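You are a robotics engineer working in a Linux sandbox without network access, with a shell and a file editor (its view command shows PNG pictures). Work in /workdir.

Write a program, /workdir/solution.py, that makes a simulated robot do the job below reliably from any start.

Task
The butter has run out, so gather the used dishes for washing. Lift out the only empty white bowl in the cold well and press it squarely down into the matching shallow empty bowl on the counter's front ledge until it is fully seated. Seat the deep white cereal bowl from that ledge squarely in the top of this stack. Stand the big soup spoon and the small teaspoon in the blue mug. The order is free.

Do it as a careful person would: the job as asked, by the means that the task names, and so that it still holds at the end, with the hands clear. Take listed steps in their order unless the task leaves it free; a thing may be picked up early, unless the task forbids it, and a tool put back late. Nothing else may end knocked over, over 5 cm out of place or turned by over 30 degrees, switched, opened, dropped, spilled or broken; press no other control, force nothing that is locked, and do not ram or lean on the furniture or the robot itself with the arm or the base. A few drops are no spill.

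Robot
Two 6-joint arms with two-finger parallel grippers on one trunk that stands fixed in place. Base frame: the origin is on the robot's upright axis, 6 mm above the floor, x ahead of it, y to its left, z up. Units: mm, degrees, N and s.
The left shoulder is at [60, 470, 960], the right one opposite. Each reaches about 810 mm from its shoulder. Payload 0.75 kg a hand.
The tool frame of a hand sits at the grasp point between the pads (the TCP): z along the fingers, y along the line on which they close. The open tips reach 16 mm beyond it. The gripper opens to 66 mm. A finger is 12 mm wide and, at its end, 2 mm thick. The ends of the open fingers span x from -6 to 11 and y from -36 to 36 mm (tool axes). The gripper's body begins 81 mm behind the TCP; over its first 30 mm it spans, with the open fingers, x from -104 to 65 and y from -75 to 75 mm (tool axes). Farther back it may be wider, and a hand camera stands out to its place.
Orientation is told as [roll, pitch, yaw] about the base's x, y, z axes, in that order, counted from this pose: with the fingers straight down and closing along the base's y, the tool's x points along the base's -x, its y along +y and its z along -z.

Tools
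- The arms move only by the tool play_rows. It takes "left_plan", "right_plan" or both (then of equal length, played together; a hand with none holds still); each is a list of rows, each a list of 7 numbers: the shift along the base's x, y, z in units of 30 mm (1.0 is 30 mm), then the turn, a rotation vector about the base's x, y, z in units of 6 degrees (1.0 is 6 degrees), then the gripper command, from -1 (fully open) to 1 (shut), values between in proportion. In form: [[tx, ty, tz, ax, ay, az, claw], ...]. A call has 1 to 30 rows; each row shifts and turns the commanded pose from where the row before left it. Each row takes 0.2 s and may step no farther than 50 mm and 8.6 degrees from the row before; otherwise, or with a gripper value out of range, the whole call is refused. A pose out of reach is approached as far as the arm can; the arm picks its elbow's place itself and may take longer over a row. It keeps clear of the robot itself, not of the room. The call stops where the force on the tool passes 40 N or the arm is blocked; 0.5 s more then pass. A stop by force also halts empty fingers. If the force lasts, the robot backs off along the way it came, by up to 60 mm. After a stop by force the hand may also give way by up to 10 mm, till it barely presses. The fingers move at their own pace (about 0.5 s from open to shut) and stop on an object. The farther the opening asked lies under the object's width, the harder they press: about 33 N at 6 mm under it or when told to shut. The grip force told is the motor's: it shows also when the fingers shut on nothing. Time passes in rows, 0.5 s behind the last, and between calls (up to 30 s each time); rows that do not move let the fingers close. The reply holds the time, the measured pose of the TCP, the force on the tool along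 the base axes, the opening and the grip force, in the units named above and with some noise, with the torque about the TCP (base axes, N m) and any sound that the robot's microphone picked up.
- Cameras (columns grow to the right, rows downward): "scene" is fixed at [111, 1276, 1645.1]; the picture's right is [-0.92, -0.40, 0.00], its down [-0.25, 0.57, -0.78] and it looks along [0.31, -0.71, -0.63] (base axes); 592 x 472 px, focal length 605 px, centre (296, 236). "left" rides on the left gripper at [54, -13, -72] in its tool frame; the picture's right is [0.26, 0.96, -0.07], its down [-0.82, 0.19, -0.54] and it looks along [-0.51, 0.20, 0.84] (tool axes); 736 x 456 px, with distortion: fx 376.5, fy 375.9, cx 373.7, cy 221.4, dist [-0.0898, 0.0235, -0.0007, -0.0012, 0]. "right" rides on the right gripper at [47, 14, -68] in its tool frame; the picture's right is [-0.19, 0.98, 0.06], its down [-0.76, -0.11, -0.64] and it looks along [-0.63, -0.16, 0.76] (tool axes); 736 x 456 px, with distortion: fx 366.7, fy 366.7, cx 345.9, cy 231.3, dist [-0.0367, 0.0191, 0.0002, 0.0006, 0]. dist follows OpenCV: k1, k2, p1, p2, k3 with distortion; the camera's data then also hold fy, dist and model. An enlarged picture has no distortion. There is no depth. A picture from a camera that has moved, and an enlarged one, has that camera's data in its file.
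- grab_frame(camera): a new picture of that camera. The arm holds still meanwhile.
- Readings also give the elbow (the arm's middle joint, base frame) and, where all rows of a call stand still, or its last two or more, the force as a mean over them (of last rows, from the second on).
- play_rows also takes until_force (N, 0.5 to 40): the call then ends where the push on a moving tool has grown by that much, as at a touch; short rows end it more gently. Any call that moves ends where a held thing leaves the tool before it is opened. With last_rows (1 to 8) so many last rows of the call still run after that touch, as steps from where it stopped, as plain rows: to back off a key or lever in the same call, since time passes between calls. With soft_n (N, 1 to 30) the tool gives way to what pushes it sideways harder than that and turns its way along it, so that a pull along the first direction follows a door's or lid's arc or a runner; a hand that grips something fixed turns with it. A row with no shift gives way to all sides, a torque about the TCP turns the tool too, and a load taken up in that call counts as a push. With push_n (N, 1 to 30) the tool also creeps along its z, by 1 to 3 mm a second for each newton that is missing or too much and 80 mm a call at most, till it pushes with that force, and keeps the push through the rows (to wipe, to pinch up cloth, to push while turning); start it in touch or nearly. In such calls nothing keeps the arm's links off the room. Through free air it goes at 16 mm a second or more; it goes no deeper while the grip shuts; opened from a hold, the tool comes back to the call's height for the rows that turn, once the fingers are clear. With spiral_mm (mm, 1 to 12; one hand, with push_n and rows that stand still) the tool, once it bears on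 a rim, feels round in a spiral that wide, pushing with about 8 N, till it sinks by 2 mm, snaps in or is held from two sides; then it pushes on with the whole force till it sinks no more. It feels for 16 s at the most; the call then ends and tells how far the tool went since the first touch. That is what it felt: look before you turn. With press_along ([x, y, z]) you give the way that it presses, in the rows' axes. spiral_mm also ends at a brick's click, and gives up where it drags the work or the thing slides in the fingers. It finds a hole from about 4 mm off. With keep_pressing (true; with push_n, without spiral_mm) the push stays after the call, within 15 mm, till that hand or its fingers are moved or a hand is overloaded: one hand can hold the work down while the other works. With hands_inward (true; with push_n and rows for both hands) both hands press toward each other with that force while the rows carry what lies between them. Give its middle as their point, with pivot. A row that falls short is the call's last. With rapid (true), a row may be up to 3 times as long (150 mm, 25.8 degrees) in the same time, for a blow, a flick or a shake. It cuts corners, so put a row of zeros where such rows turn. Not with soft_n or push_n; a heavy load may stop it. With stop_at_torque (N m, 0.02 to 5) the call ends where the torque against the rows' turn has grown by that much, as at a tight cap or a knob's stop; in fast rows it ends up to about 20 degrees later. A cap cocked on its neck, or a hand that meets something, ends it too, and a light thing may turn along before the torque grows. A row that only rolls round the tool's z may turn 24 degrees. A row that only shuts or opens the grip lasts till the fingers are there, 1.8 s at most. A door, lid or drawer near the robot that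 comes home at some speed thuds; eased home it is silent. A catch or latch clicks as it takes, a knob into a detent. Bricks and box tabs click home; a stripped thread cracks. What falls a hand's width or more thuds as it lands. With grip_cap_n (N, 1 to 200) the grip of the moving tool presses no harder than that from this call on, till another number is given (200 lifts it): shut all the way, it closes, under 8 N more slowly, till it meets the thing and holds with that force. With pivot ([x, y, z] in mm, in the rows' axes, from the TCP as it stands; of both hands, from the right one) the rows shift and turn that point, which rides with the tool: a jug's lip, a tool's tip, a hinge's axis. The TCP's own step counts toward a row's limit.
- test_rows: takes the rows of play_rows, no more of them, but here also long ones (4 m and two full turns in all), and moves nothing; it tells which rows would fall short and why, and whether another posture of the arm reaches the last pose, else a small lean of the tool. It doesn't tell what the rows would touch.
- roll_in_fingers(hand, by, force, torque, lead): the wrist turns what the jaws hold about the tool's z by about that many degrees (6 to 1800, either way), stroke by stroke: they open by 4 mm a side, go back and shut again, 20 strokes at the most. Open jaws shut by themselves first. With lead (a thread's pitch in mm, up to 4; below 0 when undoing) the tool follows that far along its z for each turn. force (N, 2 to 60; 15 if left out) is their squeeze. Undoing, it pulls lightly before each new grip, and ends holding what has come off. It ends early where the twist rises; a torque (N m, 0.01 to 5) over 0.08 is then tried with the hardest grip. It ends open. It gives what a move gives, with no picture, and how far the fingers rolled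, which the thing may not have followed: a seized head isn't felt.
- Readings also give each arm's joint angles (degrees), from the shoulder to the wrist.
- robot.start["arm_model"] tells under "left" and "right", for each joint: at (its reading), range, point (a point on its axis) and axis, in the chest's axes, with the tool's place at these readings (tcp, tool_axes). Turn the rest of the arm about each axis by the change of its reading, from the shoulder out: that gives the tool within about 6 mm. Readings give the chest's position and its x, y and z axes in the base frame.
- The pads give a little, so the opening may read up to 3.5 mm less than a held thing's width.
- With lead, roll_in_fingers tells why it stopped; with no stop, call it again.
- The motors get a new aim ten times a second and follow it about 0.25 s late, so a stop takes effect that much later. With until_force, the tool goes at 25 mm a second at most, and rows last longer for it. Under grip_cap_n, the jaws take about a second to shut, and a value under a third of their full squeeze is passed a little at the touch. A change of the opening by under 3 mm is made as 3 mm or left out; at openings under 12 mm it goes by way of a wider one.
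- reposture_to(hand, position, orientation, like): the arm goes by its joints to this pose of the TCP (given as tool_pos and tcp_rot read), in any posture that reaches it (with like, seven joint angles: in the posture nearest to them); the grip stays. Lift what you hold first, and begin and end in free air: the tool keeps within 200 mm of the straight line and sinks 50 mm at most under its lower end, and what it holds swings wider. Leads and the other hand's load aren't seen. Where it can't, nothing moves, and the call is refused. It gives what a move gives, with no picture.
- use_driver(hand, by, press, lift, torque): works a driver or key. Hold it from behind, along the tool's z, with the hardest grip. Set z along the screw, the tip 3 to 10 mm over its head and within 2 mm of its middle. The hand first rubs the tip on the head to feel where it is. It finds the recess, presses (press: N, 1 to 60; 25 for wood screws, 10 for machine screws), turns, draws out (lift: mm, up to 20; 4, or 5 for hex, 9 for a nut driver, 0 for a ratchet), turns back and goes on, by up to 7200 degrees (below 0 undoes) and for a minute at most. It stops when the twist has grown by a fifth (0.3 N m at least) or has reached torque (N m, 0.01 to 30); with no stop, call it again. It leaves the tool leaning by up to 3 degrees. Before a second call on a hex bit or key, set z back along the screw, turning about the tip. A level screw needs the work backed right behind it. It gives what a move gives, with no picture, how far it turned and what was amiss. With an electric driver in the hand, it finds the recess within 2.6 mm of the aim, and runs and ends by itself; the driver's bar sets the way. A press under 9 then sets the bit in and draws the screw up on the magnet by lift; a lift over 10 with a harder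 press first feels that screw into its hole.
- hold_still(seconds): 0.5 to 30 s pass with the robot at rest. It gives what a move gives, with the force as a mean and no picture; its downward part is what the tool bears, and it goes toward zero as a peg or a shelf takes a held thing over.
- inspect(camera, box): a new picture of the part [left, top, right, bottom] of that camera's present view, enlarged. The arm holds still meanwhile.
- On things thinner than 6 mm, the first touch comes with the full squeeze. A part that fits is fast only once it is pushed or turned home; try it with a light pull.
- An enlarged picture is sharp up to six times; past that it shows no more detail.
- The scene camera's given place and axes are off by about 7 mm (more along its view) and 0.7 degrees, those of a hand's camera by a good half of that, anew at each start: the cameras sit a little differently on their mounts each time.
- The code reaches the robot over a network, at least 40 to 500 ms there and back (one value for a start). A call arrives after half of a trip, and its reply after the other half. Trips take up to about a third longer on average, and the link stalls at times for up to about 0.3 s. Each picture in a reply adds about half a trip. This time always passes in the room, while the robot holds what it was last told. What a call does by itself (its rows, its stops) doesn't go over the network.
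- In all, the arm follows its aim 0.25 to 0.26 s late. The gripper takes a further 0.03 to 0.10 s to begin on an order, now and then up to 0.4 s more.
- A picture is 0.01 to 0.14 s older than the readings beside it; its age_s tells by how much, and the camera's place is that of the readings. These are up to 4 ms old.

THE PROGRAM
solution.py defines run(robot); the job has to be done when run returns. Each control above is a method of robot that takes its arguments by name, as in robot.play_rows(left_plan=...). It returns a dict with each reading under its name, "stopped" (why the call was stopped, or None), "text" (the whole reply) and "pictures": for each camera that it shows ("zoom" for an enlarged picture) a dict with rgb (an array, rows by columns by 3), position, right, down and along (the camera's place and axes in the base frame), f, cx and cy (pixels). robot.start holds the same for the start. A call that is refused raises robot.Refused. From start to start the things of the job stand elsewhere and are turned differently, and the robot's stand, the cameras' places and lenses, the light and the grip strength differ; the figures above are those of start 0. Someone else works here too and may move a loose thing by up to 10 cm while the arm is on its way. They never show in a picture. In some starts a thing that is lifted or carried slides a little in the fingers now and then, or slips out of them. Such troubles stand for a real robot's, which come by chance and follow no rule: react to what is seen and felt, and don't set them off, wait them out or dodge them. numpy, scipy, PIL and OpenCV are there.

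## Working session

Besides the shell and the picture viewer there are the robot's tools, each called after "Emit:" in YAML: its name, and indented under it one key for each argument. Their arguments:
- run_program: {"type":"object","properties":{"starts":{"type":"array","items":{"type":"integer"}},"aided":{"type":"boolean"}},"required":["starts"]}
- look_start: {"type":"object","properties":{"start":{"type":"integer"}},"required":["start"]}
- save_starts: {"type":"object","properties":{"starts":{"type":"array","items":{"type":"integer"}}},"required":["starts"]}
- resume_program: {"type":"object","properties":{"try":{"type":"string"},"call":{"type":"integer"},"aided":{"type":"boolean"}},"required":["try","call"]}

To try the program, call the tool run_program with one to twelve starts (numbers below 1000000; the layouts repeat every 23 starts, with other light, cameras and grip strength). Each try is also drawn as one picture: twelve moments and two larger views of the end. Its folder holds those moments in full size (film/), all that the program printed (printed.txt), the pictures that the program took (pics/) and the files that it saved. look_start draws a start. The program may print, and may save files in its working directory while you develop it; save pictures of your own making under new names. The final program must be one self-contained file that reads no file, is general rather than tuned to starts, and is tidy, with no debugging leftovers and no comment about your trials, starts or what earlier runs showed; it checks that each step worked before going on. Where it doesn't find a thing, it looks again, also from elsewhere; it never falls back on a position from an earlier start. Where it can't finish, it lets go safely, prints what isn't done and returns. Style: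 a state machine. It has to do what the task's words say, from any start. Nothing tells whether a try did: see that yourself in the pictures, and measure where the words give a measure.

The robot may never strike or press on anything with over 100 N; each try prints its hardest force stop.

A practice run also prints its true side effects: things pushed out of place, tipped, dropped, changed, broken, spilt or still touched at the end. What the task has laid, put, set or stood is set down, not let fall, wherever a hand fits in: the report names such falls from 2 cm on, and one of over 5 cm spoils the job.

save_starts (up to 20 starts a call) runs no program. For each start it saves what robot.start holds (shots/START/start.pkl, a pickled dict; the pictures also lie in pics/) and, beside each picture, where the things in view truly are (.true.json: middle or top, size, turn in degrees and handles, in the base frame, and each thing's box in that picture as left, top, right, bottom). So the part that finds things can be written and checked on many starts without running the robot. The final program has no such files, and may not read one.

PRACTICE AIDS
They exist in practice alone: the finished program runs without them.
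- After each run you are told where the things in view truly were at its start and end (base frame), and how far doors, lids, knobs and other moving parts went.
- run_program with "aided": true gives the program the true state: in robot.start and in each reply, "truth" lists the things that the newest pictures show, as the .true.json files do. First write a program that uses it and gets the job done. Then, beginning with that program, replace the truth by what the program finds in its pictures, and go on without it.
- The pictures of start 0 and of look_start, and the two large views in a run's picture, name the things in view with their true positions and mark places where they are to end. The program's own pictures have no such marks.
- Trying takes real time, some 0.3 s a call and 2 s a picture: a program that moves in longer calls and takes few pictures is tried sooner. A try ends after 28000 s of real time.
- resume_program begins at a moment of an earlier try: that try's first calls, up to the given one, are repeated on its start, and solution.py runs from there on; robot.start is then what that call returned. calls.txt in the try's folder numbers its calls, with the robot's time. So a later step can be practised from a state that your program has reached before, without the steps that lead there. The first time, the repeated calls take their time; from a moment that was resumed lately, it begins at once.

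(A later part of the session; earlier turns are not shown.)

```bash
cd /workdir && cat src/g_room.py
```

```text
# ------------------------------------------------------------------ looking round

def well_edge(pictures, middle, inward):
    """The well's near edge, where the dark ledge ends: a point on it and the way across."""
    angle, distance = bearing(inward), 130.0
    shades = [np.log(blur(picture.rgb.mean(2), 1.0) + 10) for picture in pictures]
    for angles, distances, step in ((np.arange(-45, 46, 1.5), np.arange(-70, 100, 3.0), 5.0),
                                    (np.arange(-2, 2.1, 0.25), np.arange(-6, 6.1, 0.5), 1.2)):
        ways = heading(angle + angles)[:, None, None]
        feet = middle - ways * (distance + distances)[:, None, None]
        lines = feet + np.cross(UP, ways) * np.arange(-250, 251, 10.0)[:, None]
        score, count = 0, 1
        for picture, shade in zip(pictures, shades):
            before, beyond = lines - ways * step, lines + ways * step
            seen = picture.sees(before) & picture.sees(beyond) & (((feet - picture.pose.p) * ways).sum(-1) > 0)
            rise = np.clip(picture.sample(shade, beyond) - picture.sample(shade, before), -1.5, 1.5)
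            score, count = score + (rise * seen).sum(2), count + seen.sum(2)
        best = np.unravel_index(score.argmax(), score.shape)
        if score[best] < 0.3 * count[best] + 5:
            raise Setback("the well's edge is not seen")
        angle, distance = angle + angles[best[0]], distance + distances[best[1]]
    return middle - heading(angle) * distance, heading(angle)


def mug_handle(pictures, mug):
    """The way the mug's handle points: where it is blue beside the mug in all pictures."""
    bend = np.radians(np.arange(-60, 61, 20))[:, None, None]
    points = mug.rim + AROUND * (MUG.radius + 4 + 27 * np.cos(bend)) + UP * (29 * np.sin(bend) - 42)
    blue, count = 0, 3
    for picture in pictures:
        seen = picture.without([mug.hull]).sees(points)
        blue += (np.clip(blueness(picture.sample(blur(picture.rgb, 1.0), points)), -0.05, 0.15) * seen).sum(0)
        count += seen.sum(0)
    return AROUND[gaussian_filter1d(blue / count, 2, mode="wrap").argmax()]


class Room:
    """Takes the pictures and keeps track of where things are."""

    def __init__(self, robot):
        self.robot = robot
        self.survey = Survey({side: Kinematics(robot.start, side) for side in SIDES})
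        self.arms = {side: Arm(robot, side, self.survey, self.obstacles) for side in SIDES}
        self.scene = Picture(robot.start["pictures"]["scene"], "scene")
        self.base = Dish(self.survey, "shallow bowl", SHALLOW)
        self.cereal = Dish(self.survey, "cereal bowl", DEEP)
        self.butter = Dish(self.survey, "butter bowl", SHALLOW, WELL_GUESS)
        self.mug = Dish(self.survey, "blue mug", MUG)
        self.dishes = [self.base, self.cereal, self.butter, self.mug]
        self.spoons = [Spoon("teaspoon", TEASPOON), Spoon("soup spoon", SOUP_SPOON)]
        self.stack = self.base
        self.counter, self.handle, self.others, self.calibrated = None, None, {}, []

    @property
    def known(self):
        return [dish for dish in self.dishes if dish.known]

    @property
    def on_ledge(self):
        return [dish for dish in self.known if dish.height > 0]

    def on_counter(self, point):
        return level(point) + UP * self.survey.counter

    def things(self):
        """The shapes of the loose things, by name."""
        things = {dish.name: Drum(dish.rim, dish.shape.radius) for dish in self.known}
        things.update({spoon.name: spoon.rod for spoon in self.spoons if spoon.pose})
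        if self.mug.known and self.handle is not None:
            for down in (22, 45, 66):
                root = self.mug.rim - UP * down + self.handle * (MUG.radius + 12)
                things["handle", down] = Rod(root, root + self.handle * 13, 15)
        return {**things, **self.others}

    def obstacles(self, side=None):
        """The things and the counter and, for the arm on one side, the other arm."""
        obstacles = {**self.things(), "counter": self.counter or Drum(self.on_counter(UP), 5000)}
        for other in self.arms.values():
            if side and other.side != side:
                _, elbow, wrist = other.kinematics.chain(other.told_joints)
                obstacles.update(arm=Rod(elbow, wrist, 50), hand=Rod(wrist, other.told.apply([0, 0, -80]), 120))
        return obstacles

    def shoot(self, camera, box=None):
        """A new picture, in which what the robot itself hides counts as not seen."""
        if box:
            data = self.robot.inspect(camera=camera, box=box)["pictures"]["zoom"]
        else:
            data = self.robot.grab_frame(camera=camera)["pictures"][camera]
        arm = self.arms.get(camera)
        picture = Picture(data, camera, arm.told, arm.told_joints, arm.gap) if arm else Picture(data, camera)
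        picture.pose = self.survey.camera_pose(picture)
        if camera == "scene":
            for arm in self.arms.values():
                picture.hide_balls(arm.body(arm.pose) + [0, 0, 0, 5])
                for finger in arm.pose.apply(finger_sections(arm.gap, 4)):
                    picture.hide(np.vstack(finger))
        return picture

    def zoom(self, point, half):
        """An enlarged picture of the scene camera's, `half` to each side of a point."""
        self.scene.pose = self.survey.camera_pose(self.scene)
        reach = np.minimum(half / self.scene.pixel_size(point) / self.scene.size[1], 0.49) * self.scene.size
        middle = np.clip(self.scene.project(point), reach, self.scene.size - reach)
        return self.shoot("scene", [int(v) for v in (*(middle - reach), *(middle + reach))])

    def look(self, arm, target, distance, *angles):
        if not len(arm.load):
            arm.opening = FULL_GAP
        arm.travel(arm.view_of(target, distance, *angles))
        return self.shoot(arm.side)

    def park(self, *arms):
        for arm in arms:
            rest = Pose(arm.kinematics.shoulder + [240, 0, 200], FINGERS_DOWN)
            if norm(arm.pose.p - rest.p) > 25:
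                arm.travel(rest, 50)

    def use(self, arm):
        """Makes an arm ready for work, with the other one out of its way."""
        self.park(*(other for other in self.arms.values() if other is not arm))
        if self.calibrated and arm not in self.calibrated:
            self.calibrate(arm)
        return arm

    def nearest_arm(self, *points):
        return min(self.arms.values(),
                   key=lambda arm: max(map(arm.distance_to, points)) - 150 * (arm in self.calibrated))

    def sweep(self, targets):
        """Yields a hand's picture of each of these places that can be viewed, and the place."""
        for target in targets:
            arm = self.nearest_arm(target)
            if arm.distance_to(target) < 850:
                yield self.look(self.use(arm), target, 330), target

    def is_free(self, rim, dish):
        """Whether no other dish is known to be where this one would have its rim."""
        share = 0.25 if dish.fallen else 0.8
        return all(norm(level(rim - other.rim)) > share * (dish.shape.radius + other.shape.radius)
                   or abs(rim[2] - other.rim[2]) > 90 for other in self.known if other is not dish)

    def spot_dishes(self, picture, centre, half, dishes):
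        """Searches a picture for those of the dishes whose places aren't known."""
        for dish in dishes:
            if dish.known:
                continue
            if self.stack.known and picture.camera == "scene":
                centre, half = self.stack.rim, 520
            at = self.on_counter(centre) + UP * dish.height
            if dish is self.mug:
                fits = filter(None, [mug_in(picture, at, half)])
            elif dish.height < 0:
                fits = [fit for score, fit in bowls_in(picture, [SHALLOW], at, half)
                        if score > 0.25 and is_empty(picture, SHALLOW, fit.pose)
                        and self.is_free(picture.onto(fit.pose.p, at[2] + 145), dish)]
            else:
                fits = [fit for score, fit in bowls_in(picture, [SHALLOW, DEEP], at, half) if score > 0.42]
            for fit in fits:
                strayed = self.counter and norm(fit.pose.p - dish.rim) > 300
                if not dish.known and not strayed and self.is_free(fit.pose.p, dish):
                    dish.put(fit.pose, dish.height, 2 if dish is self.mug else 15)
                    dish.note(picture, fit)
        self.survey.solve()
        return all(dish.known for dish in dishes)

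    def seek_dishes(self, dishes):
        """Searches for dishes with the scene camera, and then with the hands' from place to place."""
        ahead = np.array([500.0, 0, 0])
        if self.spot_dishes(self.shoot("scene"), ahead, 1000, dishes):
            return
        places = [self.on_counter(arm.kinematics.shoulder + heading(way) * far)
                  for arm in self.arms.values() for way in (-40, 0, 40) for far in (400, 600)]
        near = self.known[0].rim if self.known else ahead
        for picture, place in self.sweep(sorted(places, key=lambda place: norm(place - near))):
            if self.spot_dishes(picture, place, 350, dishes):
                return
        raise Setback("not found: " + ", ".join(dish.name for dish in dishes if not dish.known))

    def unhidden(self, dish, picture):
        """The picture without the parts in which the ledge or a nearer dish hides this one."""
        eye = picture.pose.p
        hulls = [other.hull for other in self.on_ledge if norm(other.rim - eye) < norm(dish.rim - eye)]
        return picture.without(hulls + (self.counter.tiles if self.counter and dish.height < 0 else []))

    def sight(self, dish, picture, reach, rise, least):
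        """How a picture shows a dish that is within `reach` of its known place, or None."""
        picture, swing = self.unhidden(dish, picture), turn_vector(dish.pose.R)
        if picture.sees(dish.pose.apply(AROUND * dish.shape.radius)).mean() < least - reach / 300:
            return None
        rise, tilt = (30, 5) if dish.fallen else (rise, 2)
        for score, pose in ring_candidates(picture, dish.shape, dish.rim, reach, rise, 3, swing):
            fit = fit_vessel(picture, dish.shape, pose, shift=(60, 60, rise), tilt=tilt)
            if not (fit and fit.seen > least and self.is_free(fit.pose.p, dish)
                    and abs(fit.pose.p[2] - dish.rim[2]) < 2 * rise + 10):
                continue
            if dish is self.mug and norm(pose.p - dish.rim) > 45 and wall_blueness(picture, pose.p) < 0.03:
                continue
            clarity = fit.support + score / fit.seen
            if dish.height > 0 and clarity > (0.95 if picture.apart(fit.pose.p, dish.rim) < 6 else 1.12):
                return fit
            if dish.height < 0 and clarity > 0.85 and is_empty(picture, dish.shape, fit.pose):
                return fit
        return None

    def observe(self, picture, dishes, reach=115.0, rise=10.0, least=0.4):
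        """Learns from a picture where these dishes stand. Returns those that it shows."""
        fits = {dish: self.sight(dish, picture, reach, rise, least) for dish in dishes}
        notes = {dish: dish.note(picture, fit) for dish, fit in fits.items() if fit}
        self.survey.solve()
        for dish, sighting in notes.items():
            dish.known = True
            if picture.apart(dish.rim, dish.rim - self.survey.difference(sighting)[:3]) > 5:
                self.survey.sightings = [s for s in self.survey.sightings if s is not sighting]
                dish.put(sighting.fit.pose, dish.height, 2)
                dish.note(picture, sighting.fit)
                self.survey.solve()
                if dish is self.mug and self.handle is not None:
                    self.handle = mug_handle([picture], dish)
        picture.pose = self.survey.camera_pose(picture)
        return list(notes)

    def locate(self, dish, arm):
        """Finds a dish afresh: about where it was, else wherever it is."""
        for view in ((300, 0, 10, 0), (330, 60, 10, 15), (300, -60, 20, -10)):
            if dish in self.observe(self.look(arm, dish.rim, *view), self.known):
                return
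            if not self.observe(self.zoom(dish.rim, 220), [dish], 160):
                break
        self.park(arm)
        if not self.observe(self.zoom(dish.rim, 220), [dish], 160):
            dish.known = False
            self.seek_dishes([dish])
            self.observe(self.look(arm, dish.rim, 300), self.known)

    def find_again(self, dish, arm):
        """Finds a dish that a laden arm hides, and brings the arm back if the dish is where it was."""
        pose, rim = arm.pose, dish.rim
        arm.travel(arm.aside(self.sight_line(rim)), 20)
        if not self.observe(self.zoom(rim, 220), [dish], 160):
            raise Setback(f"the {dish.name} is not seen")
        if norm(dish.rim - rim) < 15:
            arm.travel(pose, 20)

    def can_lie(self, points):
        """Whether a thing with these points neither floats nor is sunk in the counter."""
        lowest = points[:, 2].min() - self.survey.counter
        return WELL_GUESS - 25 < lowest < 50 and self.counter.distance(points).min() > -20

    def seek_fallen(self, bowl, lost):
        """Searches between a bowl's old place and where it was lost. Returns whether it lies to be picked up.

        That is so if it is outside the stack, or jammed aslant on top of two bowls.
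        """
        lost = self.on_counter(lost)
        self.park(*self.arms.values())
        middle = (lost + self.on_counter(bowl.rim)) / 2
        places = [bowl.rim + UP * 15, lost + UP * 75, middle - UP * 70, self.stack.rim + UP * 15]
        views = itertools.chain(((self.zoom(place, 240), place) for place in places), self.sweep(places))
        outside, on_top = [], []
        for picture, place in views:
            self.observe(picture, self.on_ledge, 45)
            for fit in fallen_bowls_in(picture, bowl.shape, place, 160):
                if not self.can_lie(fit.pose.apply(bowl.shape.skin)):
                    continue
                if picture.apart(fit.pose.p, self.stack.rim + UP * bowl.shape.nesting) < 35:
                    on_top.append((fit.support, (picture, fit)))
                elif all(picture.apart(fit.pose.p, dish.rim) > 35 for dish in self.known):
                    outside.append((fit.support, (picture, fit)))
            if outside:
                break
        picture, fit = top_rated(outside or on_top) or (None, None)
        if not (outside or (fit and fit.pose.tilt > 13 and self.stack is not self.base)):
            return False
        self.pin_down(bowl, picture, fit)
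        return True

    def pin_down(self, bowl, first, fit):
        """Looks at a fallen bowl from two more sides, since one picture may leave open which way it leans."""
        bowl.fallen, rim = True, fit.pose.p
        bowl.put(fit.pose, rim[2] - self.survey.counter, 20)
        arm = self.use(self.nearest_arm(rim))
        more = [self.look(arm, rim, 300, 0, 10, leftward) for leftward in (-18, 18)]
        pictures, rated = [first, *more], []
        for picture, fit in [(first, fit), *((p, f) for p in more for f in fallen_bowls_in(p, bowl.shape, rim, 50))]:
            refits = [fit_vessel(other, bowl.shape, fit.pose, 9, (8, 8, 8), 1) for other in pictures]
            rated.append((sum(refit.support for refit in refits if refit), (picture, fit)))
        picture, fit = top_rated(rated)
        bowl.put(fit.pose, fit.pose.p[2] - self.survey.counter, 20)
        bowl.note(picture, fit)
        for other in pictures:
            if other is not picture:
                self.observe(other, [bowl], 30)

    def covers_stack(self, bowl):
        return self.stack is not self.base and norm(level(bowl.rim - self.stack.rim)) < 1.4 * bowl.shape.radius

    def sight_line(self, point):
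        return Rod(point, self.scene.pose.p, 0)

    def stands_still(self, dish, picture):
        """Whether a picture shows enough of a dish's outline just where it is known to be."""
        fit = fit_vessel(self.unhidden(dish, picture), dish.shape, dish.pose, 7, (3, 3, 2), 0.5)
        return bool(fit) and fit.support > 0.6 and norm(fit.pose.p - dish.rim) < 8

    def calibrate(self, arm):
        """Looks at the ledge from several sides, which shows the errors of the arm's readings."""
        dishes = sorted(self.on_ledge, key=lambda dish: abs(arm.distance_to(dish.rim) - 450))
        dishes = dishes[:1] + [dish for dish in dishes[1:] if arm.distance_to(dish.rim) < 750]
        pictures, sightings = [], 0
        for k, view in enumerate(((330, 0, 15, 0), (300, 65, 0, 20), (270, 110, 30, 0),
                                  (280, -10, -5, -22), (270, -75, 25, -10), (250, 0, 35, 15))):
            with contextlib.suppress(Setback):
                pictures.append(self.look(arm, dishes[k % len(dishes)].rim, *view))
                sightings += len(self.observe(pictures[-1], self.on_ledge, 115, 30 if sightings < 4 else 10))
        if sightings < 3:
            raise Setback(f"the {arm.side} camera doesn't see the dishes")
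        for picture in pictures:
            picture.pose = self.survey.camera_pose(picture)
        self.calibrated.append(arm)
        return pictures

    def tell_bowls_apart(self):
        """Of the two bowls on the ledge, the one with the higher rim is the cereal bowl."""
        if self.base.height > self.cereal.height:
            bowls, poses = (self.base, self.cereal), (self.cereal.pose, self.base.pose)
            self.survey.sightings = [s for s in self.survey.sightings if s.size not in [b.name for b in bowls]]
            for bowl, pose in zip(bowls, poses):
                bowl.put(pose, bowl.shape.height, 15)
            for bowl in bowls:
                self.observe(self.zoom(bowl.rim, 120), [bowl], 40, 25)
            return True
        return False

    def map_out(self):
        """Finds the dishes, the well's edge and the mug's handle."""
        self.seek_dishes(self.dishes)
        for dish in self.dishes:
            self.observe(self.zoom(dish.rim, dish.shape.radius + 45), [dish], 60, 25)
        self.tell_bowls_apart()
        well = self.zoom(self.butter.rim, 240)
        pictures = self.calibrate(self.use(self.nearest_arm(self.butter.rim)))
        if self.tell_bowls_apart():
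            for picture in pictures:
                self.observe(picture, [self.base, self.cereal])
        for dish in self.on_ledge:
            dish.expect(dish.pose, dish.shape.height, 0.7)
        self.butter.expect(self.butter.pose, WELL_GUESS + SHALLOW.height, 2.5)
        self.survey.solve()
        for picture in (well, *pictures):
            picture.pose = self.survey.camera_pose(picture)
        self.counter = Counter(*well_edge([p.without([dish.hull for dish in self.on_ledge]) for p in pictures],
                                          self.on_counter(self.butter.rim),
                                          self.butter.rim - (self.base.rim + self.cereal.rim) / 2))
        self.handle = mug_handle(pictures, self.mug)
        self.spot_food(well)

    def spot_food(self, picture):
        """Notes the heaped bowls round the butter bowl, and the trays at its foot."""
        rim = self.butter.rim
        self.others["food"] = Drum(rim - UP * 10, 1000)
        picture = self.unhidden(self.butter, picture).without([self.butter.hull])
        heaps = [(score, other.p) for score, other in ring_candidates(picture, SHALLOW, rim, 230, 2, 4)
                 if 1.9 < norm(other.p - rim) / SHALLOW.radius < 3.2 and self.counter.beyond_edge(other.p) > 50
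                 and not is_empty(picture, SHALLOW, other)]
        for k, (score, other) in enumerate(heaps):
            if score > max(0.2, 0.8 * heaps[0][0]):
                self.others["heaped bowl", k] = Drum(other + UP * 35, SHALLOW.radius)

    def held_bowl(self, arm, shape, held):
        """How the scene camera shows a bowl to sit in a hand, or None; it also finds the stack again."""
        guess = arm.pose.times(held)
        picture = self.zoom((guess.p + self.stack.rim) / 2, 170)
        slides = np.outer([0, 10, 20], arm.pose.R[:, 2])
        fit = fit_tilted(picture, shape, guess, arm.pose.p, (4, 4, 3), 0.7, slides)
        hull = (fit.pose if fit else guess).apply(shape.skin * 1.05)
        seen = self.observe(picture.without([hull]), [self.stack], least=0.25)
        return (arm.pose.inverse().times(fit.pose) if fit else None), bool(seen)

    def add_to_stack(self, bowl):
        bowl.shape, bowl.fallen = bowl.shape.nested_in(self.stack.shape), False
        bowl.put(self.stack.pose, bowl.shape.height, 2)
        self.stack.known, self.stack = False, bowl

    def top_of_stack(self, arm):
        """The pose of the stack's top bowl, from the far half of its rim, where no other rim is beside it."""
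        bowl = self.stack
        self.park(arm)
        for view in (None, (300, 0, 40, 0), (300, 40, 25, 25)):
            picture = self.look(arm, bowl.rim, *view) if view else self.zoom(bowl.rim, 130)
            self.observe(picture, [bowl])
            near = bowl.shape.skin[bowl.shape.skin @ unit(level(picture.pose.p - bowl.rim)) > 10]
            fit = fit_tilted(picture.without([bowl.rim + 1.15 * near]), bowl.shape, bowl.pose, bowl.rim + UP * 25,
                             (10, 10, 3), 0.78)
            if fit and fit.seen > 0.4:
                return fit.pose
        self.locate(bowl, arm)
        raise Setback(f"it can't be seen how the {bowl.name} sits")

    def spot_spoons(self, picture, centre, half, spoons, least=0.42):
        """Searches a picture for these spoons lying on the counter. Returns those that it shows."""
        others = [spoon for spoon in self.spoons if spoon.pose and spoon not in spoons]
        picture = picture.without([thing.hull for thing in self.on_ledge + others])
        rated = [(fit.quality - 0.05 * sum(norm(fit.pose.p - place) < 15 for place in spoon.missed_at), fit.pose, spoon)
                 for spoon in spoons
                 for fit in spoons_in(picture, spoon.shape, self.on_counter(centre), half, self.counter.bears)]
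        found = []
        for quality, pose, spoon in sorted(rated, key=lambda entry: -entry[0]):
            if quality > 0.24 and spoon not in found and all(other.rod.distance(pose.p) > 5 for other in found):
                spoon.hunches.append((quality, pose))
                if quality > least:
                    spoon.pose, spoon.in_mug = pose, False
                    found.append(spoon)
        return found

    def seek_spoons(self, wanted, near=None):
        """Searches for a spoon round a place and then all along the ledge; notes the other one on the way."""
        counter = self.counter
        middle = self.on_counter(self.mug.rim - counter.inward * counter.beyond_edge(self.mug.rim))
        away = counter.along * np.sign((self.mug.rim - self.stack.rim) @ counter.along)
        axes = np.array([away, -counter.inward * counter.LEDGE_DEPTH])
        first = [] if near is None else self.on_counter(near) + [(0, 0), (-90, 0.15), (90, -0.15)] @ axes
        zooms = ((self.zoom(place, 190), place) for place in middle + [(-20, 0.6), (220, 0.5)] @ axes)
        places = middle + [(280, 0.7), (60, 0.75), (-150, 0.75), (190, 0.3), (0, 0.2), (420, 0.4), (200, -0.2),
                           (-320, 0.7), (-250, 0.2), (-520, 0.5)] @ axes
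        wanted.hunches = []
        for picture, place in itertools.chain(self.sweep(first), zooms, self.sweep(places)):
            self.observe(picture, self.on_ledge)
            missing = [spoon for spoon in self.spoons if not spoon.pose and spoon is not wanted]
            if wanted in self.spot_spoons(picture, place, 180, [wanted, *missing]):
                return True
        return False

    def locate_spoon(self, spoon, arm):
        """Finds a spoon afresh from close by, first with its length across the picture."""
        place = spoon.pose.p
        across = (bearing(spoon.pose.R[:, 0]) - arm.bearing_to(place)) % 180 - 90
        for view in ((280, 0.7 * across), (310, 0, 25)):
            picture = self.look(arm, place, *view)
            self.observe(picture, self.on_ledge)
            if self.spot_spoons(picture, place, 25, [spoon], 0.35) or self.spot_spoons(picture, place, 130, [spoon]):
                return
        spoon.missed_at.append(place)
        spoon.pose = None
        raise Setback(f"the {spoon.name} is not where it was", place)

    def free_side_of_mug(self):
        """The way from the mug's middle that leads away from a spoon standing in it."""
        return sum((unit(level(spoon.pose.R[:, 2])) for spoon in self.spoons if spoon.in_mug), ZERO)

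    def mug_picture(self):
        """The mug and what stands in it, with no arm and no arm's shadow near."""
        self.park(*self.arms.values())
        return self.zoom(self.mug.rim + UP * 10, 140)

    def sight_in_mug(self, spoon):
        """Whether a spoon's handle is seen to stick out of the mug; notes which way it leans."""
        picture = self.mug_picture()
        if not self.observe(picture, [self.mug]):
            return False
        poses = [standing_poses(spoon.shape, self.mug, -slid * way, gap, [way])[0]
                 for way in heading(bearing(-spoon.pose.R[:, 2]) + np.arange(-120, 121, 3.0))
                 for slid in range(-10, 31, 5) for gap in (-8, -2)]
        pose = risen_handle(picture, spoon.backdrop, spoon.shape, poses)
        spoon.pose = pose or spoon.pose
        return bool(pose)

    def sight_handle(self, spoon, picture):
        """Corrects a spoon's place sideways from a close picture. Returns whether its handle is there."""
        fit = max((fit_spoon(picture, spoon.shape, spoon.pose.shifted(spoon.pose.R[:, 1] * aside))
                   for aside in (-10, -5, 0, 5, 10)), key=lambda fit: fit.handle)
        if fit.handle < 0.3:
            return False
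        point = spoon.shape.handle_point(HANDLE_SHARE * spoon.shape.length)
        spoon.pose = spoon.pose.shifted(spoon.pose.R[:, 1] * spoon.pose.local(fit.pose.apply(point))[1])
        return True
```

```bash
cd /workdir && cat src/z_dev.py; cat dev/brief.sh; cat dev/seat.sh; wc -l runs/060_start75/log.txt runs/060_start89/log.txt; ls runs/060_start75
```

```text
import pickle, time, traceback
np.set_printoptions(precision=1, suppress=True, linewidth=220)
def log(*a):
    with open('log.txt','a') as f: print(*a,file=f)
TN={'shallow bowl':'spare bowl','blue mug':'mug'}
class Dev: T={}; fresh={}; calls=0; job=None; n=0; t=0
def note_truth(r):
    Dev.fresh={}
    for t in r.get('truth') or []:
        if 'centre' in t and 'size' in t:
            if t['name']=='mug' and t['size'][2]!=95: continue
            if t['name']=='mug' and 'cereal bowl' in Dev.T and norm(np.subtract(t['centre'],Dev.T.get('spare bowl',Dev.T['cereal bowl'])['centre']))>(480 if 'spare bowl' in Dev.T else 680): continue
            old=Dev.T.get(t['name']); Dev.T[t['name']]=Dev.fresh[t['name']]=t
            if old and t['name'] in ('mug','spare bowl','butter bowl','cereal bowl','teaspoon','soup spoon') and (norm(np.subtract(t['centre'],old['centre']))>1.9 or abs(t['tilt']-old['tilt'])>1):
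                log('  TRUE',t['name'],t['centre'],'moved',np.subtract(t['centre'],old['centre']),'yaw',t['yaw'],'tilt',t['tilt'],'z',t['foot_top_z'])
def rim_of(n):
    t=Dev.T[n]; f=np.array([*t['centre'][:2],t['foot_top_z'][1]])
    if n=='mug': f-=18.4*heading(t['yaw'])
    return f
class Spy:
    def __init__(s,robot): s.r=robot; s.start=robot.start; s.Refused=robot.Refused; note_truth(robot.start); note_truth(robot.start)
    def __getattr__(s,k):
        def f(**kw):
            r=getattr(s.r,k)(**kw); Dev.calls+=1; Dev.t=r.get('time',Dev.t)
            if r.get('pictures'): note_truth(r)
            if r.get('stopped') and 'passed its limit' not in r['stopped']: log('  STOPPED',r['stopped'][:250])
            for l in r.get('text','').split('\n'):
                if 'sound' in l or 'heard' in l: log('  SOUND',l[:200])
            return r
        return f
_play=Arm.play
def play(self,poses,rest=0,**o):
    r='SLIP'
    try:
        r=_play(self,poses,rest,**o); return r
    finally: log('     play',Dev.calls,self.side[0],len(poses),o or '','at',self.pose.p,'err',(self.pose.p-poses[-1].p) if len(poses) else '',turn_vector(self.pose.R@poses[-1].R.T) if len(poses) else '','F',self.force,'bend',round(self.told_joints[2]-self.kinematics.crank),'gap',self.gap,(r or '').replace('(the readings are from after the stop); the commanded pose is now the measured one','').replace('the force on the tool passed its limit','FORCE'))
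Arm.play=play
def wrap(cls,name,after):
    f=getattr(cls,name)
    def g(self,*a,**k):
        r=f(self,*a,**k); after(self,r,*a); return r
    setattr(cls,name,g)
def keep(pic,tag,**extra):
    d=dict(pic.__dict__); d.update(pose=tuple(pic.pose),told=tuple(pic.told),tool=pic.tool and tuple(pic.tool),rgb=pic.rgb.astype(np.uint8),tone=None,soft=None,free=pic.free.astype(np.uint8))
    j=Dev.job; room=j.room
    pickle.dump(dict(pic=d,T=dict(Dev.T),tool=j.arm and tuple(j.arm.pose),held=j.held and tuple(j.held),item=getattr(j.item,'name',''),rims={x.name:x.rim for x in room.known},counter=room.counter and tuple(room.counter),handle=room.handle,spoons={s.name:(tuple(s.pose),s.in_mug) for s in room.spoons if s.pose},**extra),open(f'k{Dev.calls:03d}_{tag}.pkl','wb'))
def held_err(tag):
    j=Dev.job; n=getattr(j.item,'name','')
    if n in Dev.fresh and j.arm and len(j.arm.load):
        P=j.arm.pose.times(j.held); t=Dev.fresh[n]; c=P.apply([0,0,t['size'][2]/2*(1 if 'spoon' in n else -1)])
        log('  HELD',tag,n,'err',c-t['centre'],'in tool',(c-t['centre'])@j.arm.pose.R,'tilt',round(angle_between(P.R[:,2],UP),1),t['tilt'])
def shot(self,pic,*a): keep(pic,Dev.state+'_'+pic.camera[0]); held_err('pic')
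wrap(Room,'shoot',shot)
wrap(Room,'sight',lambda s,f,dish,pic,*a: f and log('    sight',pic.camera,dish.name,f'{f.support:.2f} {f.seen:.2f}',f.pose.p-dish.rim,turn_vector(f.pose.R)[:2]))
def still(s,r,dish,pic):
    f=fit_vessel(s.unhidden(dish,pic),dish.shape,dish.pose,7,(3,3,2),.5); log('  still',pic.camera,r,f and f'{f.support:.2f} {f.seen:.2f} {f.pose.p-dish.rim}')
wrap(Room,'stands_still',still)
wrap(Room,'spot_food',lambda s,r,pic: log('  food',[(d.top-s.butter.rim)@np.array([s.counter.inward,s.counter.along]).T for d in s.others.values()],'wall',round(s.counter.beyond_edge(s.butter.rim))))
def spoon_err(sp):
    if sp.name not in Dev.T or not sp.pose: return ''
    t=Dev.T[sp.name]; return f"{sp.name} err {-sp.pose.local(t['centre'])+[0,0,t['size'][2]/2]} yaw {(bearing(sp.pose.R[:,0])-t['yaw']+180)%360-180:.1f}"
wrap(Room,'spot_spoons',lambda s,r,*a: log('  spoons',*[spoon_err(x) or x.name for x in r]))
wrap(Room,'sight_handle',lambda s,r,sp,pic: log('  handle',r,spoon_err(sp)))
_si=spoons_in
def spoons_in(*a):
    r=_si(*a); log('    quality',a[1].length,[round(float(f.quality),2) for f in sorted(r,key=lambda f:-f.quality)[:3]]); return r
_rh=risen_handle
def risen_handle(pic,bg,sh,poses):
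    r=_rh(pic,bg,sh,poses); im=np.repeat((pic.changes_since(bg)*255).astype(np.uint8)[...,None],3,2)
    if r:
        for u in pic.project(r.apply([sh.handle_point(k) for k in range(0,int(sh.length-85),6)])): cv2.circle(im,np.rint(u).astype(int).tolist(),1,(0,0,255),-1)
    cv2.imwrite(f'risen{Dev.calls}.png',np.hstack([pic.rgb[...,::-1].astype(np.uint8),im])); return r
_sl=hanging_spoon
_tr=top_rated
def top_rated(p):
    p=list(p); Dev.top=max([x[0] for x in p if x[1] is not None],default=0); return _tr(p)
def hanging_spoon(pics,tools,sh,held):
    r=_sl(pics,tools,sh,held); t=Dev.fresh.get(Dev.job.item.name); P=r and tools[1].times(r)
    log('  slid',f'{Dev.top:.2f} side {abs(tools[1].R[:,1]@unit(level(tools[1].p-pics[1].pose.p))):.2f}',r and f'along {held.local(UP*10)[0]-r.local(UP*10)[0]:.0f} pitch {turn_vector(held.R.T@r.R)[1]:.0f}',r and t and f"ERR {P.local(t['centre'])[0]:.0f} {P.tilt-t['tilt']:.0f}")
    im=np.repeat((pics[1].changes_since(pics[0])*255).astype(np.uint8)[...,None],3,2)
    for tool in tools:
        for u in pics[1].project(tool.times(r or held).apply(sh.outline)): cv2.circle(im,np.rint(u).astype(int).tolist(),0,(0,0,255),-1)
    cv2.imwrite(f'hang{Dev.calls}.png',np.hstack([pics[1].rgb[...,::-1].astype(np.uint8),im]))
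    return r
wrap(Room,'sight_in_mug',lambda s,r,sp: log('  in mug',r,spoon_err(sp)))
wrap(Room,'held_bowl',lambda s,r,arm,sh,held: log('  held_bowl',r[0] and (r[0].p-held.p,round(angle_between(r[0].R[:,2],held.R[:,2]),1)),'stack seen',r[1]))
wrap(Room,'top_of_stack',lambda s,r,arm: log('  top tilt',np.degrees(r.R[:2,2]),'true',Dev.T.get(s.stack.name,{}).get('tilt')))
wrap(Arm,'press',lambda s,r,f,t: f>10 and log('  pressed',f,'at',round(s.pose.apply([2.5,0,16])[2]-Dev.job.item.rim[2]+Dev.job.item.shape.depth,1)))
wrap(Arm,'ease_down',lambda s,r,z: log('  eased',round(s.pose.p[2]-z,1),s.force))
wrap(Room,'seek_fallen',lambda s,r,b,a: log('  FALLEN',r,b.rim,round(b.pose.tilt,1),Dev.T.get(b.name)))
wrap(Room,'find_again',lambda s,r,b,a: log('  AGAIN',b.name))
_send=Arm.send
def seat_log(arm,tag):
    arm.robot.grab_frame(camera='scene')
    if not all(n in Dev.fresh for n in ('butter bowl','spare bowl')): arm.robot.grab_frame(camera=arm.side)
    b,s,c=(Dev.T.get(n+' bowl') for n in ('butter','spare','cereal'))
    stale='' if all(n in Dev.fresh for n in ('butter bowl','spare bowl')) else ' STALE'
    top=f" C{np.subtract(c['centre'],b['centre']).astype(int)}t{c['tilt']}" if Dev.job.item.name=='cereal bowl' else ''
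    log('  SEAT',tag,f"z{arm.pose.p[2]:.1f} th{(b['yaw']-s['yaw']+10)%20-10:.0f}/{b['centre'][2]-s['centre'][2]:.0f}t{b['tilt']}{top} base{np.array(s['centre'][:2],int)}y{s['yaw']:.0f}{stale}")
def send(self,steps,**o):
    stir=len(steps)==30 and 'push_n' in o
    r=_send(self,steps,**o)
    if stir: seat_log(self,'stir'+(' STOP' if r else ''))
    elif o.get('push_n',0)>10: seat_log(self,f'PRESS {Dev.job.item.name[:1]} lean{angle_between(self.pose.R[:,2],-UP):.0f}')
    return r
Arm.send=send
_bg=bowl_grasp
def bowl_grasp(arm,dish):
    r=_bg(arm,dish); log('  bowl_grasp',round(r.score),round(r.clearance))
    st={k:v for k,v in arm.robot.start.items() if k!='truth'}
    pickle.dump(dict(start=st,side=arm.side,value={k:v for k,v in arm.survey.value.items() if isinstance(k,tuple) and k[0] in('left','right')},obst={k:(type(v).__name__,tuple(v)) for k,v in arm.obstacles(arm.side).items()},pose=tuple(dish.pose),name=dish.name),open(f'g{Dev.calls:03d}.pkl','wb'))
    return r
def report(room):
    log('  ERR',*[f'{d.name[:4]}{d.place[1]} {d.rim-rim_of(TN.get(d.name,d.name))}'+(f' FALLEN centre {d.pose.apply([0,0,-d.shape.height/2])} tilt {d.pose.tilt:.0f}' if d.fallen else '') for d in room.known if TN.get(d.name,d.name) in Dev.T],'counter',round(room.survey.counter,1))
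def state_logger(name):
    f=getattr(Job,name)
    def g(self):
        Dev.state=name; log('STATE',name,getattr(self.item,'name',''),'call',Dev.calls,'t',Dev.t,'cpu',round(time.process_time()))
        try: r=f(self)
        except Exception as e:
            log('SETBACK',repr(e)); raise
        if name in ('look_round','find_bowl','find_spoon','carry_bowl','carry_spoon'): report(self.room); held_err('end')
        if name.startswith('find') and self.grasp:
            g_=self.grasp; log('  GRASP',self.arm.side,f'{g_.score:.0f} clear {g_.clearance:.0f}',g_.pose.p,'fingers',g_.held.R[2],'q',self.arm.joints_at(g_.pose),'turns',turn_vector(g_.pose.times(g_.held).R)[:2],'relay',self.place.p if name=='find_spoon' and self.place else None)
        return r
    setattr(Job,name,g)
for n in list(vars(Job)):
    if n.endswith(('_bowl','_spoon','_round')) or n in ('recover','finish','put_back','put_down'): state_logger(n)
def run(robot):
    Dev.job=Job(Spy(robot))
    if SKIP_BOWLS: del Dev.job.todo[Dev.job.room.butter],Dev.job.todo[Dev.job.room.cereal]
    if ONLY_BUTTER:
        for k in (Dev.job.room.cereal,*Dev.job.room.spoons): del Dev.job.todo[k]
    if ONLY_BOWLS:
        for k in Dev.job.room.spoons: del Dev.job.todo[k]
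    Dev.job.run()
ONLY_BOWLS=True
ONLY_BUTTER=False
SKIP_BOWLS=False
FAULTS={}
def faulty(name):
    f=getattr(Job,name)
    def g(self):
        key=(name,self.item.name)
        if FAULTS.get(key,0)>0:
            FAULTS[key]-=1; log('SETBACK injected',key); raise Setback('injected')
        return f(self)
    setattr(Job,name,g)
for n in ('nest_bowl','stand_spoon'): faulty(n)

#!/bin/bash
for d in "$@"; do echo "== $d"; grep -e SETBACK -e "GRASP" -e held_bowl -e "top tilt" -e pressed -e eased -e " slid" -e FALLEN -e AGAIN -e "in mug" -e SLIP -e "TRUE mug" -e "TRUE spare" -e "still" -e SOUND -e "HELD pic .*bowl" -e "l 0  at.*gap [1-9]\.[0-9] " -e "r 0  at.*gap [1-9]\.[0-9] " /workdir/runs/$d/log.txt | sed -E 's/ +play.*gap/ gap/; s/ fingers.*turns/ turns/; s/array|np.float64|relay None//g; s/err \[[^]]*\] in tool//; s/ +/ /g' | sed -E "s/HELD pic [a-z]* bowl//; s/stack seen True//; s/TRUE spare bowl [^m]*/base /; s/ z \[.*//" | grep -v "still scene True" | cut -c1-110 | awk '/GRASP|SETBACK/{printf "\n"} {printf "%s;", $0} END{print ""}'; done
#!/bin/bash
for d in /workdir/runs/$1*; do echo -n "== $(basename $d)"; grep -e SEAT -e SETBACK -e SOUND $d/log.txt | sed -E 's/ +SEAT //; s/stir //; s/ +/ /g; s/\[ /[/g' | cut -c1-100 | awk '/PRESS|SETBACK/{printf "\n"} {printf "%s; ", $0} END{print ""}'; done
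  171 runs/060_start75/log.txt
  163 runs/060_start89/log.txt
  334 total
calls.txt
film
film.png
g022.pkl
g068.pkl
k001_look_round_s.pkl
k002_look_round_s.pkl
k003_look_round_s.pkl
k004_look_round_s.pkl
k005_look_round_s.pkl
k006_look_round_s.pkl
k007_look_round_s.pkl
k008_look_round_s.pkl
k010_look_round_r.pkl
k012_look_round_r.pkl
k014_look_round_r.pkl
k016_look_round_r.pkl
k018_look_round_r.pkl
k020_look_round_r.pkl
k022_find_bowl_r.pkl
k027_take_bowl_s.pkl
k042_carry_bowl_s.pkl
k053_square_bowl_s.pkl
k066_press_bowl_s.pkl
k068_find_bowl_r.pkl
k073_take_bowl_s.pkl
k084_carry_bowl_s.pkl
k086_carry_bowl_s.pkl
k090_carry_bowl_s.pkl
k092_carry_bowl_s.pkl
k105_square_bowl_s.pkl
k114_press_bowl_s.pkl
log.txt
pics
printed.txt
solution.py
```

```bash
cd /workdir && cut -c1-230 runs/060_start75/log.txt | sed -n '60,200p'
```

```text
     play 43 r 2  at [ 481.4 -449.1  997.3] err [-2.6  1.5 -3.7] [0.  0.4 0.6] F [19.5 -4.2 -1. ] bend 75 gap 4.5 
     play 44 r 1  at [ 482.4 -450.4  990. ] err [-1.6  0.2  4. ] [ 0.2 -0.4  0. ] F [ 4.6 -0.7  2.8] bend 77 gap 4.5 
     play 45 r 1  at [ 483.7 -451.1  976. ] err [-0.4 -0.5  2. ] [ 0.  -0.5 -0.2] F [2.2 0.  4. ] bend 78 gap 4.5 
     play 46 r 1  at [ 483.8 -451.5  965.3] err [-0.3 -0.9 -0.7] [ 0.1 -0.  -0. ] F [ 1.2 -1.5  3.6] bend 79 gap 4.5 
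     play 47 r 1  at [ 485.5 -452.1  960.7] err [ 1.5 -1.5  0.7] [ 0.  -0.1 -0.1] F [ 2.1 -1.2  3.7] bend 79 gap 4.5 
     play 48 r 1  at [ 484.7 -450.2  956.6] err [0.7 0.4 0.6] [ 0.1  0.3 -0. ] F [ 4.5 -2.4  4.6] bend 79 gap 4.5 
     play 49 r 0  at [ 484.2 -448.3  956.3] err   F [ 4.3 -0.8  3.7] bend 79 gap 14.0 
     play 50 r 9  at [ 485.9 -471.7  996. ] err [ 0.5  2.5 -3. ] [-0.   0.6  0.1] F [ 0.7  1.8 -9.6] bend 72 gap 14.3 
     play 51 r 5  at [ 484.8 -473.4 1045.2] err [-1.1 -1.7 -0.8] [-0.3 -0.3 -0.3] F [ 1.3  0.  -8.3] bend 65 gap 14.3 
STATE square_bowl butter bowl call 51 t 74.2 cpu 8
     play 52 r 23  at [ 302.5 -469.8 1164.4] err [2.4 0.3 4.4] [-0.4  0.6  0.5] F [12.1 -1.2  7.4] bend 78 gap 14.3 
  TRUE butter bowl [450.0, -394.0, 923.0] moved [ -9.  -4. -65.] yaw -121.0 tilt 0 z [899.0, 948.0]
  TRUE spare bowl [450.0, -394.0, 915.0] moved [ 0. -3.  0.] yaw 179.0 tilt 0 z [890.0, 940.0]
    sight scene butter bowl 1.00 0.83 [0.8 1.8 3.6] [-0.2  0.1]
  top tilt [ 0.  -0.1] true 0
STATE press_bowl butter bowl call 53 t 79.5 cpu 9
     play 54 r 11  at [ 451.2 -390.4 1011.4] err [-2.8  0.1 -1.3] [ 0.2  0.1 -0.2] F [-15.1  -3.7  -3.6] bend 78 gap 0.0 
     play 55 r 4  at [ 454.7 -389.9  950.5] err [0.8 0.7 1.2] [-0.  -0.2  0. ] F [2.7 0.3 5.9] bend 86 gap 0.0 
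     play 56 r 1  at [ 453.6 -390.8  937.1] err [-0.3 -0.3  0.9] [-0.1  0.   0.5] F [2.2 2.2 7. ] bend 88 gap 0.0 
  SEAT PRESS b lean1 z925.3 th0/8t0 base[ 450 -394]y179
     play 58 r 0 {'push_n': 18, 'press_along': [0, 0, -1]} at [ 454.  -391.4  925.3] err   F [-1.7  1.7 23.8] bend 90 gap 0.0 
  pressed 18 at 1.0
  TRUE butter bowl [454.0, -391.0, 923.0] moved [4. 3. 0.] yaw -120.0 tilt 0 z [899.0, 948.0]
  TRUE spare bowl [454.0, -391.0, 915.0] moved [4. 3. 0.] yaw -180.0 tilt 0 z [890.0, 940.0]
  SEAT stir z925.4 th0/8t0 base[ 454 -391]y-180
  TRUE butter bowl [456.0, -389.0, 924.0] moved [2. 2. 1.] yaw -119.0 tilt 0 z [898.0, 949.0]
  TRUE spare bowl [456.0, -389.0, 915.0] moved [2. 2. 0.] yaw -179.0 tilt 0 z [890.0, 940.0]
  SEAT stir z925.5 th0/9t0 base[ 456 -389]y-179
     play 63 r 3  at [ 453.3 -392.6  942. ] err [ -3.7   0.1 -13.5] [-0.3  2.  -0. ] F [-1.4 -0.5 -9.5] bend 87 gap 0.0 
     play 64 r 7  at [ 456.1 -392.8 1014.4] err [-0.9 -0.1  0.4] [-0.1 -0.1 -0.2] F [ 0.2 -0.8 -9.3] bend 78 gap 0.0 
     play 65 r 11  at [ 301.9 -468.7 1160.8] err [1.8 1.4 0.8] [-0.3  0.  -0. ] F [ 1.7  2.  -8.3] bend 79 gap 0.0 
    sight scene butter bowl 1.00 0.82 [5.8 8.2 2.6] [-0.2  0.1]
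  top tilt [ 0.1 -0.2] true 0
STATE find_bowl cereal bowl call 66 t 108.2 cpu 10
     play 67 r 12  at [ 414.2 -236.5 1179.5] err [-1.6 -1.5  3.4] [ 0.  -0.6 -0.3] F [-19.6 -12.5 -19.2] bend 29 gap 66.1 
    sight right cereal bowl 0.91 1.00 [-0.3 -0.2  1.8] [0.1 0.4]
    sight right butter bowl 0.92 0.74 [ 2.3  2.2 -0.2] [-0.6 -0.6]
  bowl_grasp 32 37
  ERR cere2 [1.8 1.6 4.1] butt2 [-0.   1.2  4.5] blue1 [ 2.9 -0.5  4. ] counter 893.6
  GRASP right 32 clear 37 [ 455.8 -139.7  952.6] fingers [-0.  -0.3 -0.9] q [  45.3   47.2   40.   -14.8  106.5 -135.4] turns [ 0. -0.] relay None
STATE take_bowl cereal bowl call 68 t 112.2 cpu 13
     play 69 r 24  at [ 456.  -141.8 1102.2] err [ 0.2 -2.2 -0.4] [-0.2 -0.3 -0.4] F [-16.6 -17.1  -9.4] bend 17 gap 40.0 
     play 70 r 2  at [ 454.7 -137.2 1065. ] err [-1.1  2.4  2.3] [ 0.4 -0.   0.7] F [1.2 2.  5.4] bend 19 gap 40.0 
     play 71 r 2  at [ 456.8 -140.4 1026.6] err [ 1.  -0.7 -1. ] [-0.   0.1  0.1] F [-15.9 -13.6  -6.3] bend 19 gap 40.0 
     play 72 r 2  at [ 456.4 -140.3  996.3] err [ 0.6 -0.6 -1.3] [-0.3  0.4 -0.3] F [-1.7 -2.9  2.8] bend 19 gap 40.0 
  still scene True 1.00 0.62 [-0.1  0.7  0.3]
     play 74 r 2  at [ 456.7 -140.1  971.8] err [ 0.9 -0.4 -0.9] [ 0.1 -0.3 -0.4] F [1.9 2.2 3.8] bend 24 gap 40.0 
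     play 75 r 1  at [ 456.3 -140.2  957. ] err [ 0.5 -0.5 -1.6] [-0.3  0.3  0.1] F [24.4 23.9  3.8] bend 27 gap 40.0 
     play 76 r 1  at [ 456.  -139.3  951.5] err [ 0.2  0.4 -1.2] [-0.1 -0.2 -0. ] F [25.7 24.8  4.3] bend 29 gap 40.0 
  eased -4.2 [25.7 24.8  4.3]
     play 77 r 0  at [ 455.5 -138.4  951.1] err   F [11.3 10.7  1.1] bend 29 gap 10.9 
     play 78 r 3  at [ 454.7 -138.5  977. ] err [-0.8 -0.1  1. ] [ 0.4 -0.   0.6] F [-22.6 -23.6 -11.2] bend 23 gap 10.9 
     play 79 r 3  at [ 456.3 -137.2 1000.8] err [ 0.8  1.2 -0.2] [-0.   0.2 -0.3] F [-20.3 -21.5 -11.5] bend 15 gap 10.9 
STATE carry_bowl cereal bowl call 79 t 130.5 cpu 13
     play 81 r 22  at [ 481.2 -453.4 1072.6] err [ 1.7 -0.3 -4.5] [-0.2  1.2  0.1] F [24.  -2.   4.7] bend 54 gap 3.1 
     play 82 r 2  at [ 479.6 -453.8 1045.7] err [ 0.1 -0.8 -1.4] [-0.   0.1 -0. ] F [23.9 -2.1  2.5] bend 61 gap 3.1 
     play 83 r 1  at [ 478.7 -454.2 1030.7] err [-0.8 -1.1  1.6] [-0.1 -0.1 -0.1] F [21.9 -1.5  0.7] bend 64 gap 3.1 
  TRUE butter bowl [450.0, -429.0, 923.0] moved [ -6. -40.   0.] yaw -93.0 tilt 0 z [899.0, 948.0]
  TRUE cereal bowl [453.0, -385.0, 987.0] moved [  -1. -174.   63.] yaw 20.0 tilt 1 z [952.0, 1023.0]
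  TRUE spare bowl [450.0, -429.0, 915.0] moved [ -6. -40.   0.] yaw -153.0 tilt 0 z [890.0, 940.0]
  HELD pic cereal bowl err [ 2.2 -3.9 20. ] in tool [ -0.8   2.3 -20.4] tilt 0.1 1
  held_bowl (array([-2.8,  3.3, 14.2]), np.float64(1.5)) stack seen False
     play 85 r 7  at [ 462.2 -581.4 1102.4] err [-1.   2.9  1.6] [-0.1 -0.4 -0.1] F [-19.6   9.7 -14.9] bend 50 gap 5.0 
  TRUE cereal bowl [462.0, -519.0, 1038.0] moved [   9. -134.   51.] yaw 2.0 tilt 16 z [983.0, 1092.0]
  HELD pic cereal bowl err [ 1.7 15.2 28.1] in tool [ -2.4  23.3 -21.7] tilt 1.8 16
    sight scene butter bowl 1.00 1.00 [ -3.5 -33.6   3.7] [-0.1  0.1]
  AGAIN butter bowl
     play 87 r 4  at [ 464.7 -503.3 1088.7] err [ 1.9 -1.8 -2.6] [-0.   0.5 -0. ] F [23.2 -5.3  5.4] bend 56 gap 5.0 
     play 88 r 2  at [ 461.9 -502.1 1063. ] err [-0.9 -0.6  1.6] [ 0.1 -0.  -0. ] F [20.9 -5.2  3.4] bend 63 gap 5.0 
     play 89 r 1  at [ 462.7 -501.2 1044.4] err [-0.2  0.3  1. ] [ 0.  -0.3 -0.1] F [19.1 -5.   1.7] bend 67 gap 5.0 
  TRUE cereal bowl [451.0, -440.0, 979.0] moved [-11.  79. -59.] yaw 10.0 tilt 17 z [925.0, 1033.0]
  HELD pic cereal bowl err [ 1.5 15.3 28.3] in tool [ -3.6  22.9 -22.3] tilt 0.3 17
  held_bowl (array([ 0.4, -7.8, 20.8]), np.float64(16.2)) stack seen False
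     play 91 r 9  at [ 432.5 -625.3 1116.6] err [-0.9 -1.2  2.2] [-0.2  0.   0.1] F [17.8 -9.7  8. ] bend 50 gap 5.0 
  TRUE cereal bowl [441.0, -564.0, 1051.0] moved [ -10. -124.   72.] yaw -8.0 tilt 17 z [997.0, 1105.0]
  HELD pic cereal bowl err [2.9 4.3 7.5] in tool [-2.2  6.8 -5.7] tilt 16.4 17
    sight scene butter bowl 1.00 1.00 [0.2 4.1 3.2] [-0.   0.1]
     play 93 r 9  at [ 463.8 -502.4 1049.6] err [ 1.1 -1.2  5.2] [ 0.1 -0.6  0.1] F [ 2.3 -1.3  3.8] bend 66 gap 5.0 
  AGAIN butter bowl
  ERR butt3 [2.4 4.1 5.5] blue1 [ 2.9 -0.5  4. ] counter 893.6
  HELD end cereal bowl err [ 14.  127.7 -59.3] in tool [-36.4  98.8  94.5] tilt 16.3 17
STATE nest_bowl cereal bowl call 93 t 154.4 cpu 16
     play 94 r 4  at [ 465.6 -503.5 1022.4] err [-0.6  0.4 -5. ] [-0.5 -0.2 -0. ] F [-9.8  0.1 -2.5] bend 66 gap 6.4 
     play 95 r 1  at [ 465.1 -505.4 1015.1] err [-1.2 -1.4  2.7] [ 0.1 -0.1 -0.3] F [ 5.6 -3.9  7. ] bend 67 gap 4.5 
     play 96 r 1  at [ 465.4 -504.6 1001.7] err [-0.9 -0.7  1.3] [ 0.4 -0.1 -0.3] F [ 1.  -4.8  9. ] bend 69 gap 3.9 
     play 97 r 1  at [ 467.1 -501.9  990.2] err [ 0.8  2.1 -2.2] [0.3 0.3 0.7] F [ 1.5 -2.3  4.3] bend 70 gap 3.6 
     play 98 r 1  at [ 467.6 -502.5  987.8] err [1.4 1.5 1.4] [ 0.2 -0.   0.5] F [14.6 -6.1  9.4] bend 70 gap 3.4 
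     play 99 r 1  at [ 466.7 -503.9  987.4] err [0.5 0.  5. ] [-0.2 -0.7 -0.1] F [17.  -6.4 10.5] bend 71 gap 3.4 
     play 100 r 1  at [ 466.6 -506.4  985.9] err [ 0.3 -2.4  3.5] [-0.1 -0.9 -0.7] F [ 4.7 -3.8 16.9] bend 72 gap 3.1 
     play 101 r 0  at [ 466.9 -504.2  979.7] err   F [ 0.3 -0.3  9.2] bend 72 gap 14.0 
     play 102 r 9  at [ 470.6 -530.6 1016. ] err [-2.8  1.  -5. ] [-0.1  0.9 -0.1] F [-16.3   7.4  -5.3] bend 62 gap 13.2 
     play 103 r 5  at [ 471.4 -531.3 1064.6] err [ 0.8 -0.6 -1.3] [ 0.2  0.2 -0.1] F [-7.5  3.8 -8.5] bend 53 gap 13.2 
STATE square_bowl cereal bowl call 103 t 165.6 cpu 16
     play 104 r 10  at [ 301.3 -470.1 1160. ] err [ 1.2  0.  -0. ] [-0.  -0.3  0.2] F [11.7 -1.9  8. ] bend 80 gap 13.2 
  TRUE butter bowl [450.0, -424.0, 923.0] moved [0. 5. 0.] yaw -90.0 tilt 0 z [899.0, 948.0]
  TRUE cereal bowl [450.0, -425.0, 939.0] moved [   9.  139. -112.] yaw 11.0 tilt 0 z [905.0, 973.0]
  TRUE spare bowl [450.0, -424.0, 915.0] moved [0. 5. 0.] yaw -150.0 tilt 0 z [890.0, 940.0]
    sight scene cereal bowl 0.94 1.00 [ 0.4 11.4  7.1] [-0.5 -0.5]
  top tilt [-0.3 -0.3] true 0
STATE press_bowl cereal bowl call 105 t 168.3 cpu 17
     play 106 r 10  at [ 452.3 -421.2 1039.7] err [-1.4 -1.7  1.5] [-0.3  0.   0. ] F [-14.4  -2.2  -3.9] bend 74 gap 0.0 
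     play 107 r 5  at [ 455.4 -418.   961.1] err [1.6 1.5 4. ] [ 0.1 -0.2  0.3] F [ 2.2 -0.9  6.4] bend 86 gap 0.0 
     play 108 r 1  at [ 453.1 -418.2  943.6] err [-0.7  1.3 -0.6] [0.  0.1 0.2] F [2.3 0.7 6.2] bend 88 gap 0.0 
  SEAT PRESS c lean1 z933.3 th0/8t0 C[ 1 -1 16]t0 base[ 450 -424]y-150
     play 110 r 0 {'push_n': 18, 'press_along': [0, 0, -1]} at [ 453.9 -418.5  933.3] err   F [ 1.4  0.7 24. ] bend 90 gap 0.0 
  pressed 18 at 1.1
     play 111 r 3  at [ 451.5 -419.5  950.2] err [ -2.5  -0.9 -13.1] [-0.1  1.6 -0.2] F [ 0.6  0.4 -8.2] bend 87 gap 0.0 
     play 112 r 8  at [ 454.6 -418.6 1038.1] err [ 0.6 -0.1 -1.1] [ 0.1  0.2 -0.1] F [ 1.3 -0.4 -9.1] bend 75 gap 0.0 
     play 113 r 10  at [ 300.5 -472.5 1162.8] err [ 0.4 -2.4  2.8] [-0.6 -0.5  0.1] F [ 2.4  0.6 -8. ] bend 79 gap 0.0 
    sight scene cereal bowl 0.93 1.00 [0.8 7.8 5.9] [-0.4 -0.7]
  top tilt [-0.3 -0.2] true 0
STATE finish cereal bowl call 114 t 184.0 cpu 17
```

```bash
cd /workdir && ls -d runs/*start75 runs/*start89; for f in runs/*/log.txt; do awk -v f=$(basename $(dirname $f)) '/^STATE/{s=$2" "$3} /TRUE spare bowl/{ if (match($0,/moved \[[^]]*\]/)) { m=substr($0,RSTART+7,RLENGTH-8); split(m,a," "); if (a[1]*a[1]+a[2]*a[2]>400) {match($0,/yaw [-0-9.]*/); print f, s, m, substr($0,RSTART,RLENGTH)}}}' $f; done
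```

```text
runs/023_start75
runs/032_start89
runs/033_start89
runs/034_start89
runs/052_start89
runs/060_start75
runs/060_start89
035_start96 carry_bowl cereal  -20. -108.   18. yaw -86.0
035_start96 carry_bowl cereal   1.  30. -18. yaw -84.0
046_start1 find_fallen_bowl cereal -5. 24. 16. yaw -112.0
047_start27 find_fallen_bowl cereal  4. 23. 16. yaw -97.0
047_start27 find_fallen_bowl cereal  -7. -22. -16. yaw -100.0
060_start75 carry_bowl cereal  -6. -40.   0. yaw -153.0
```

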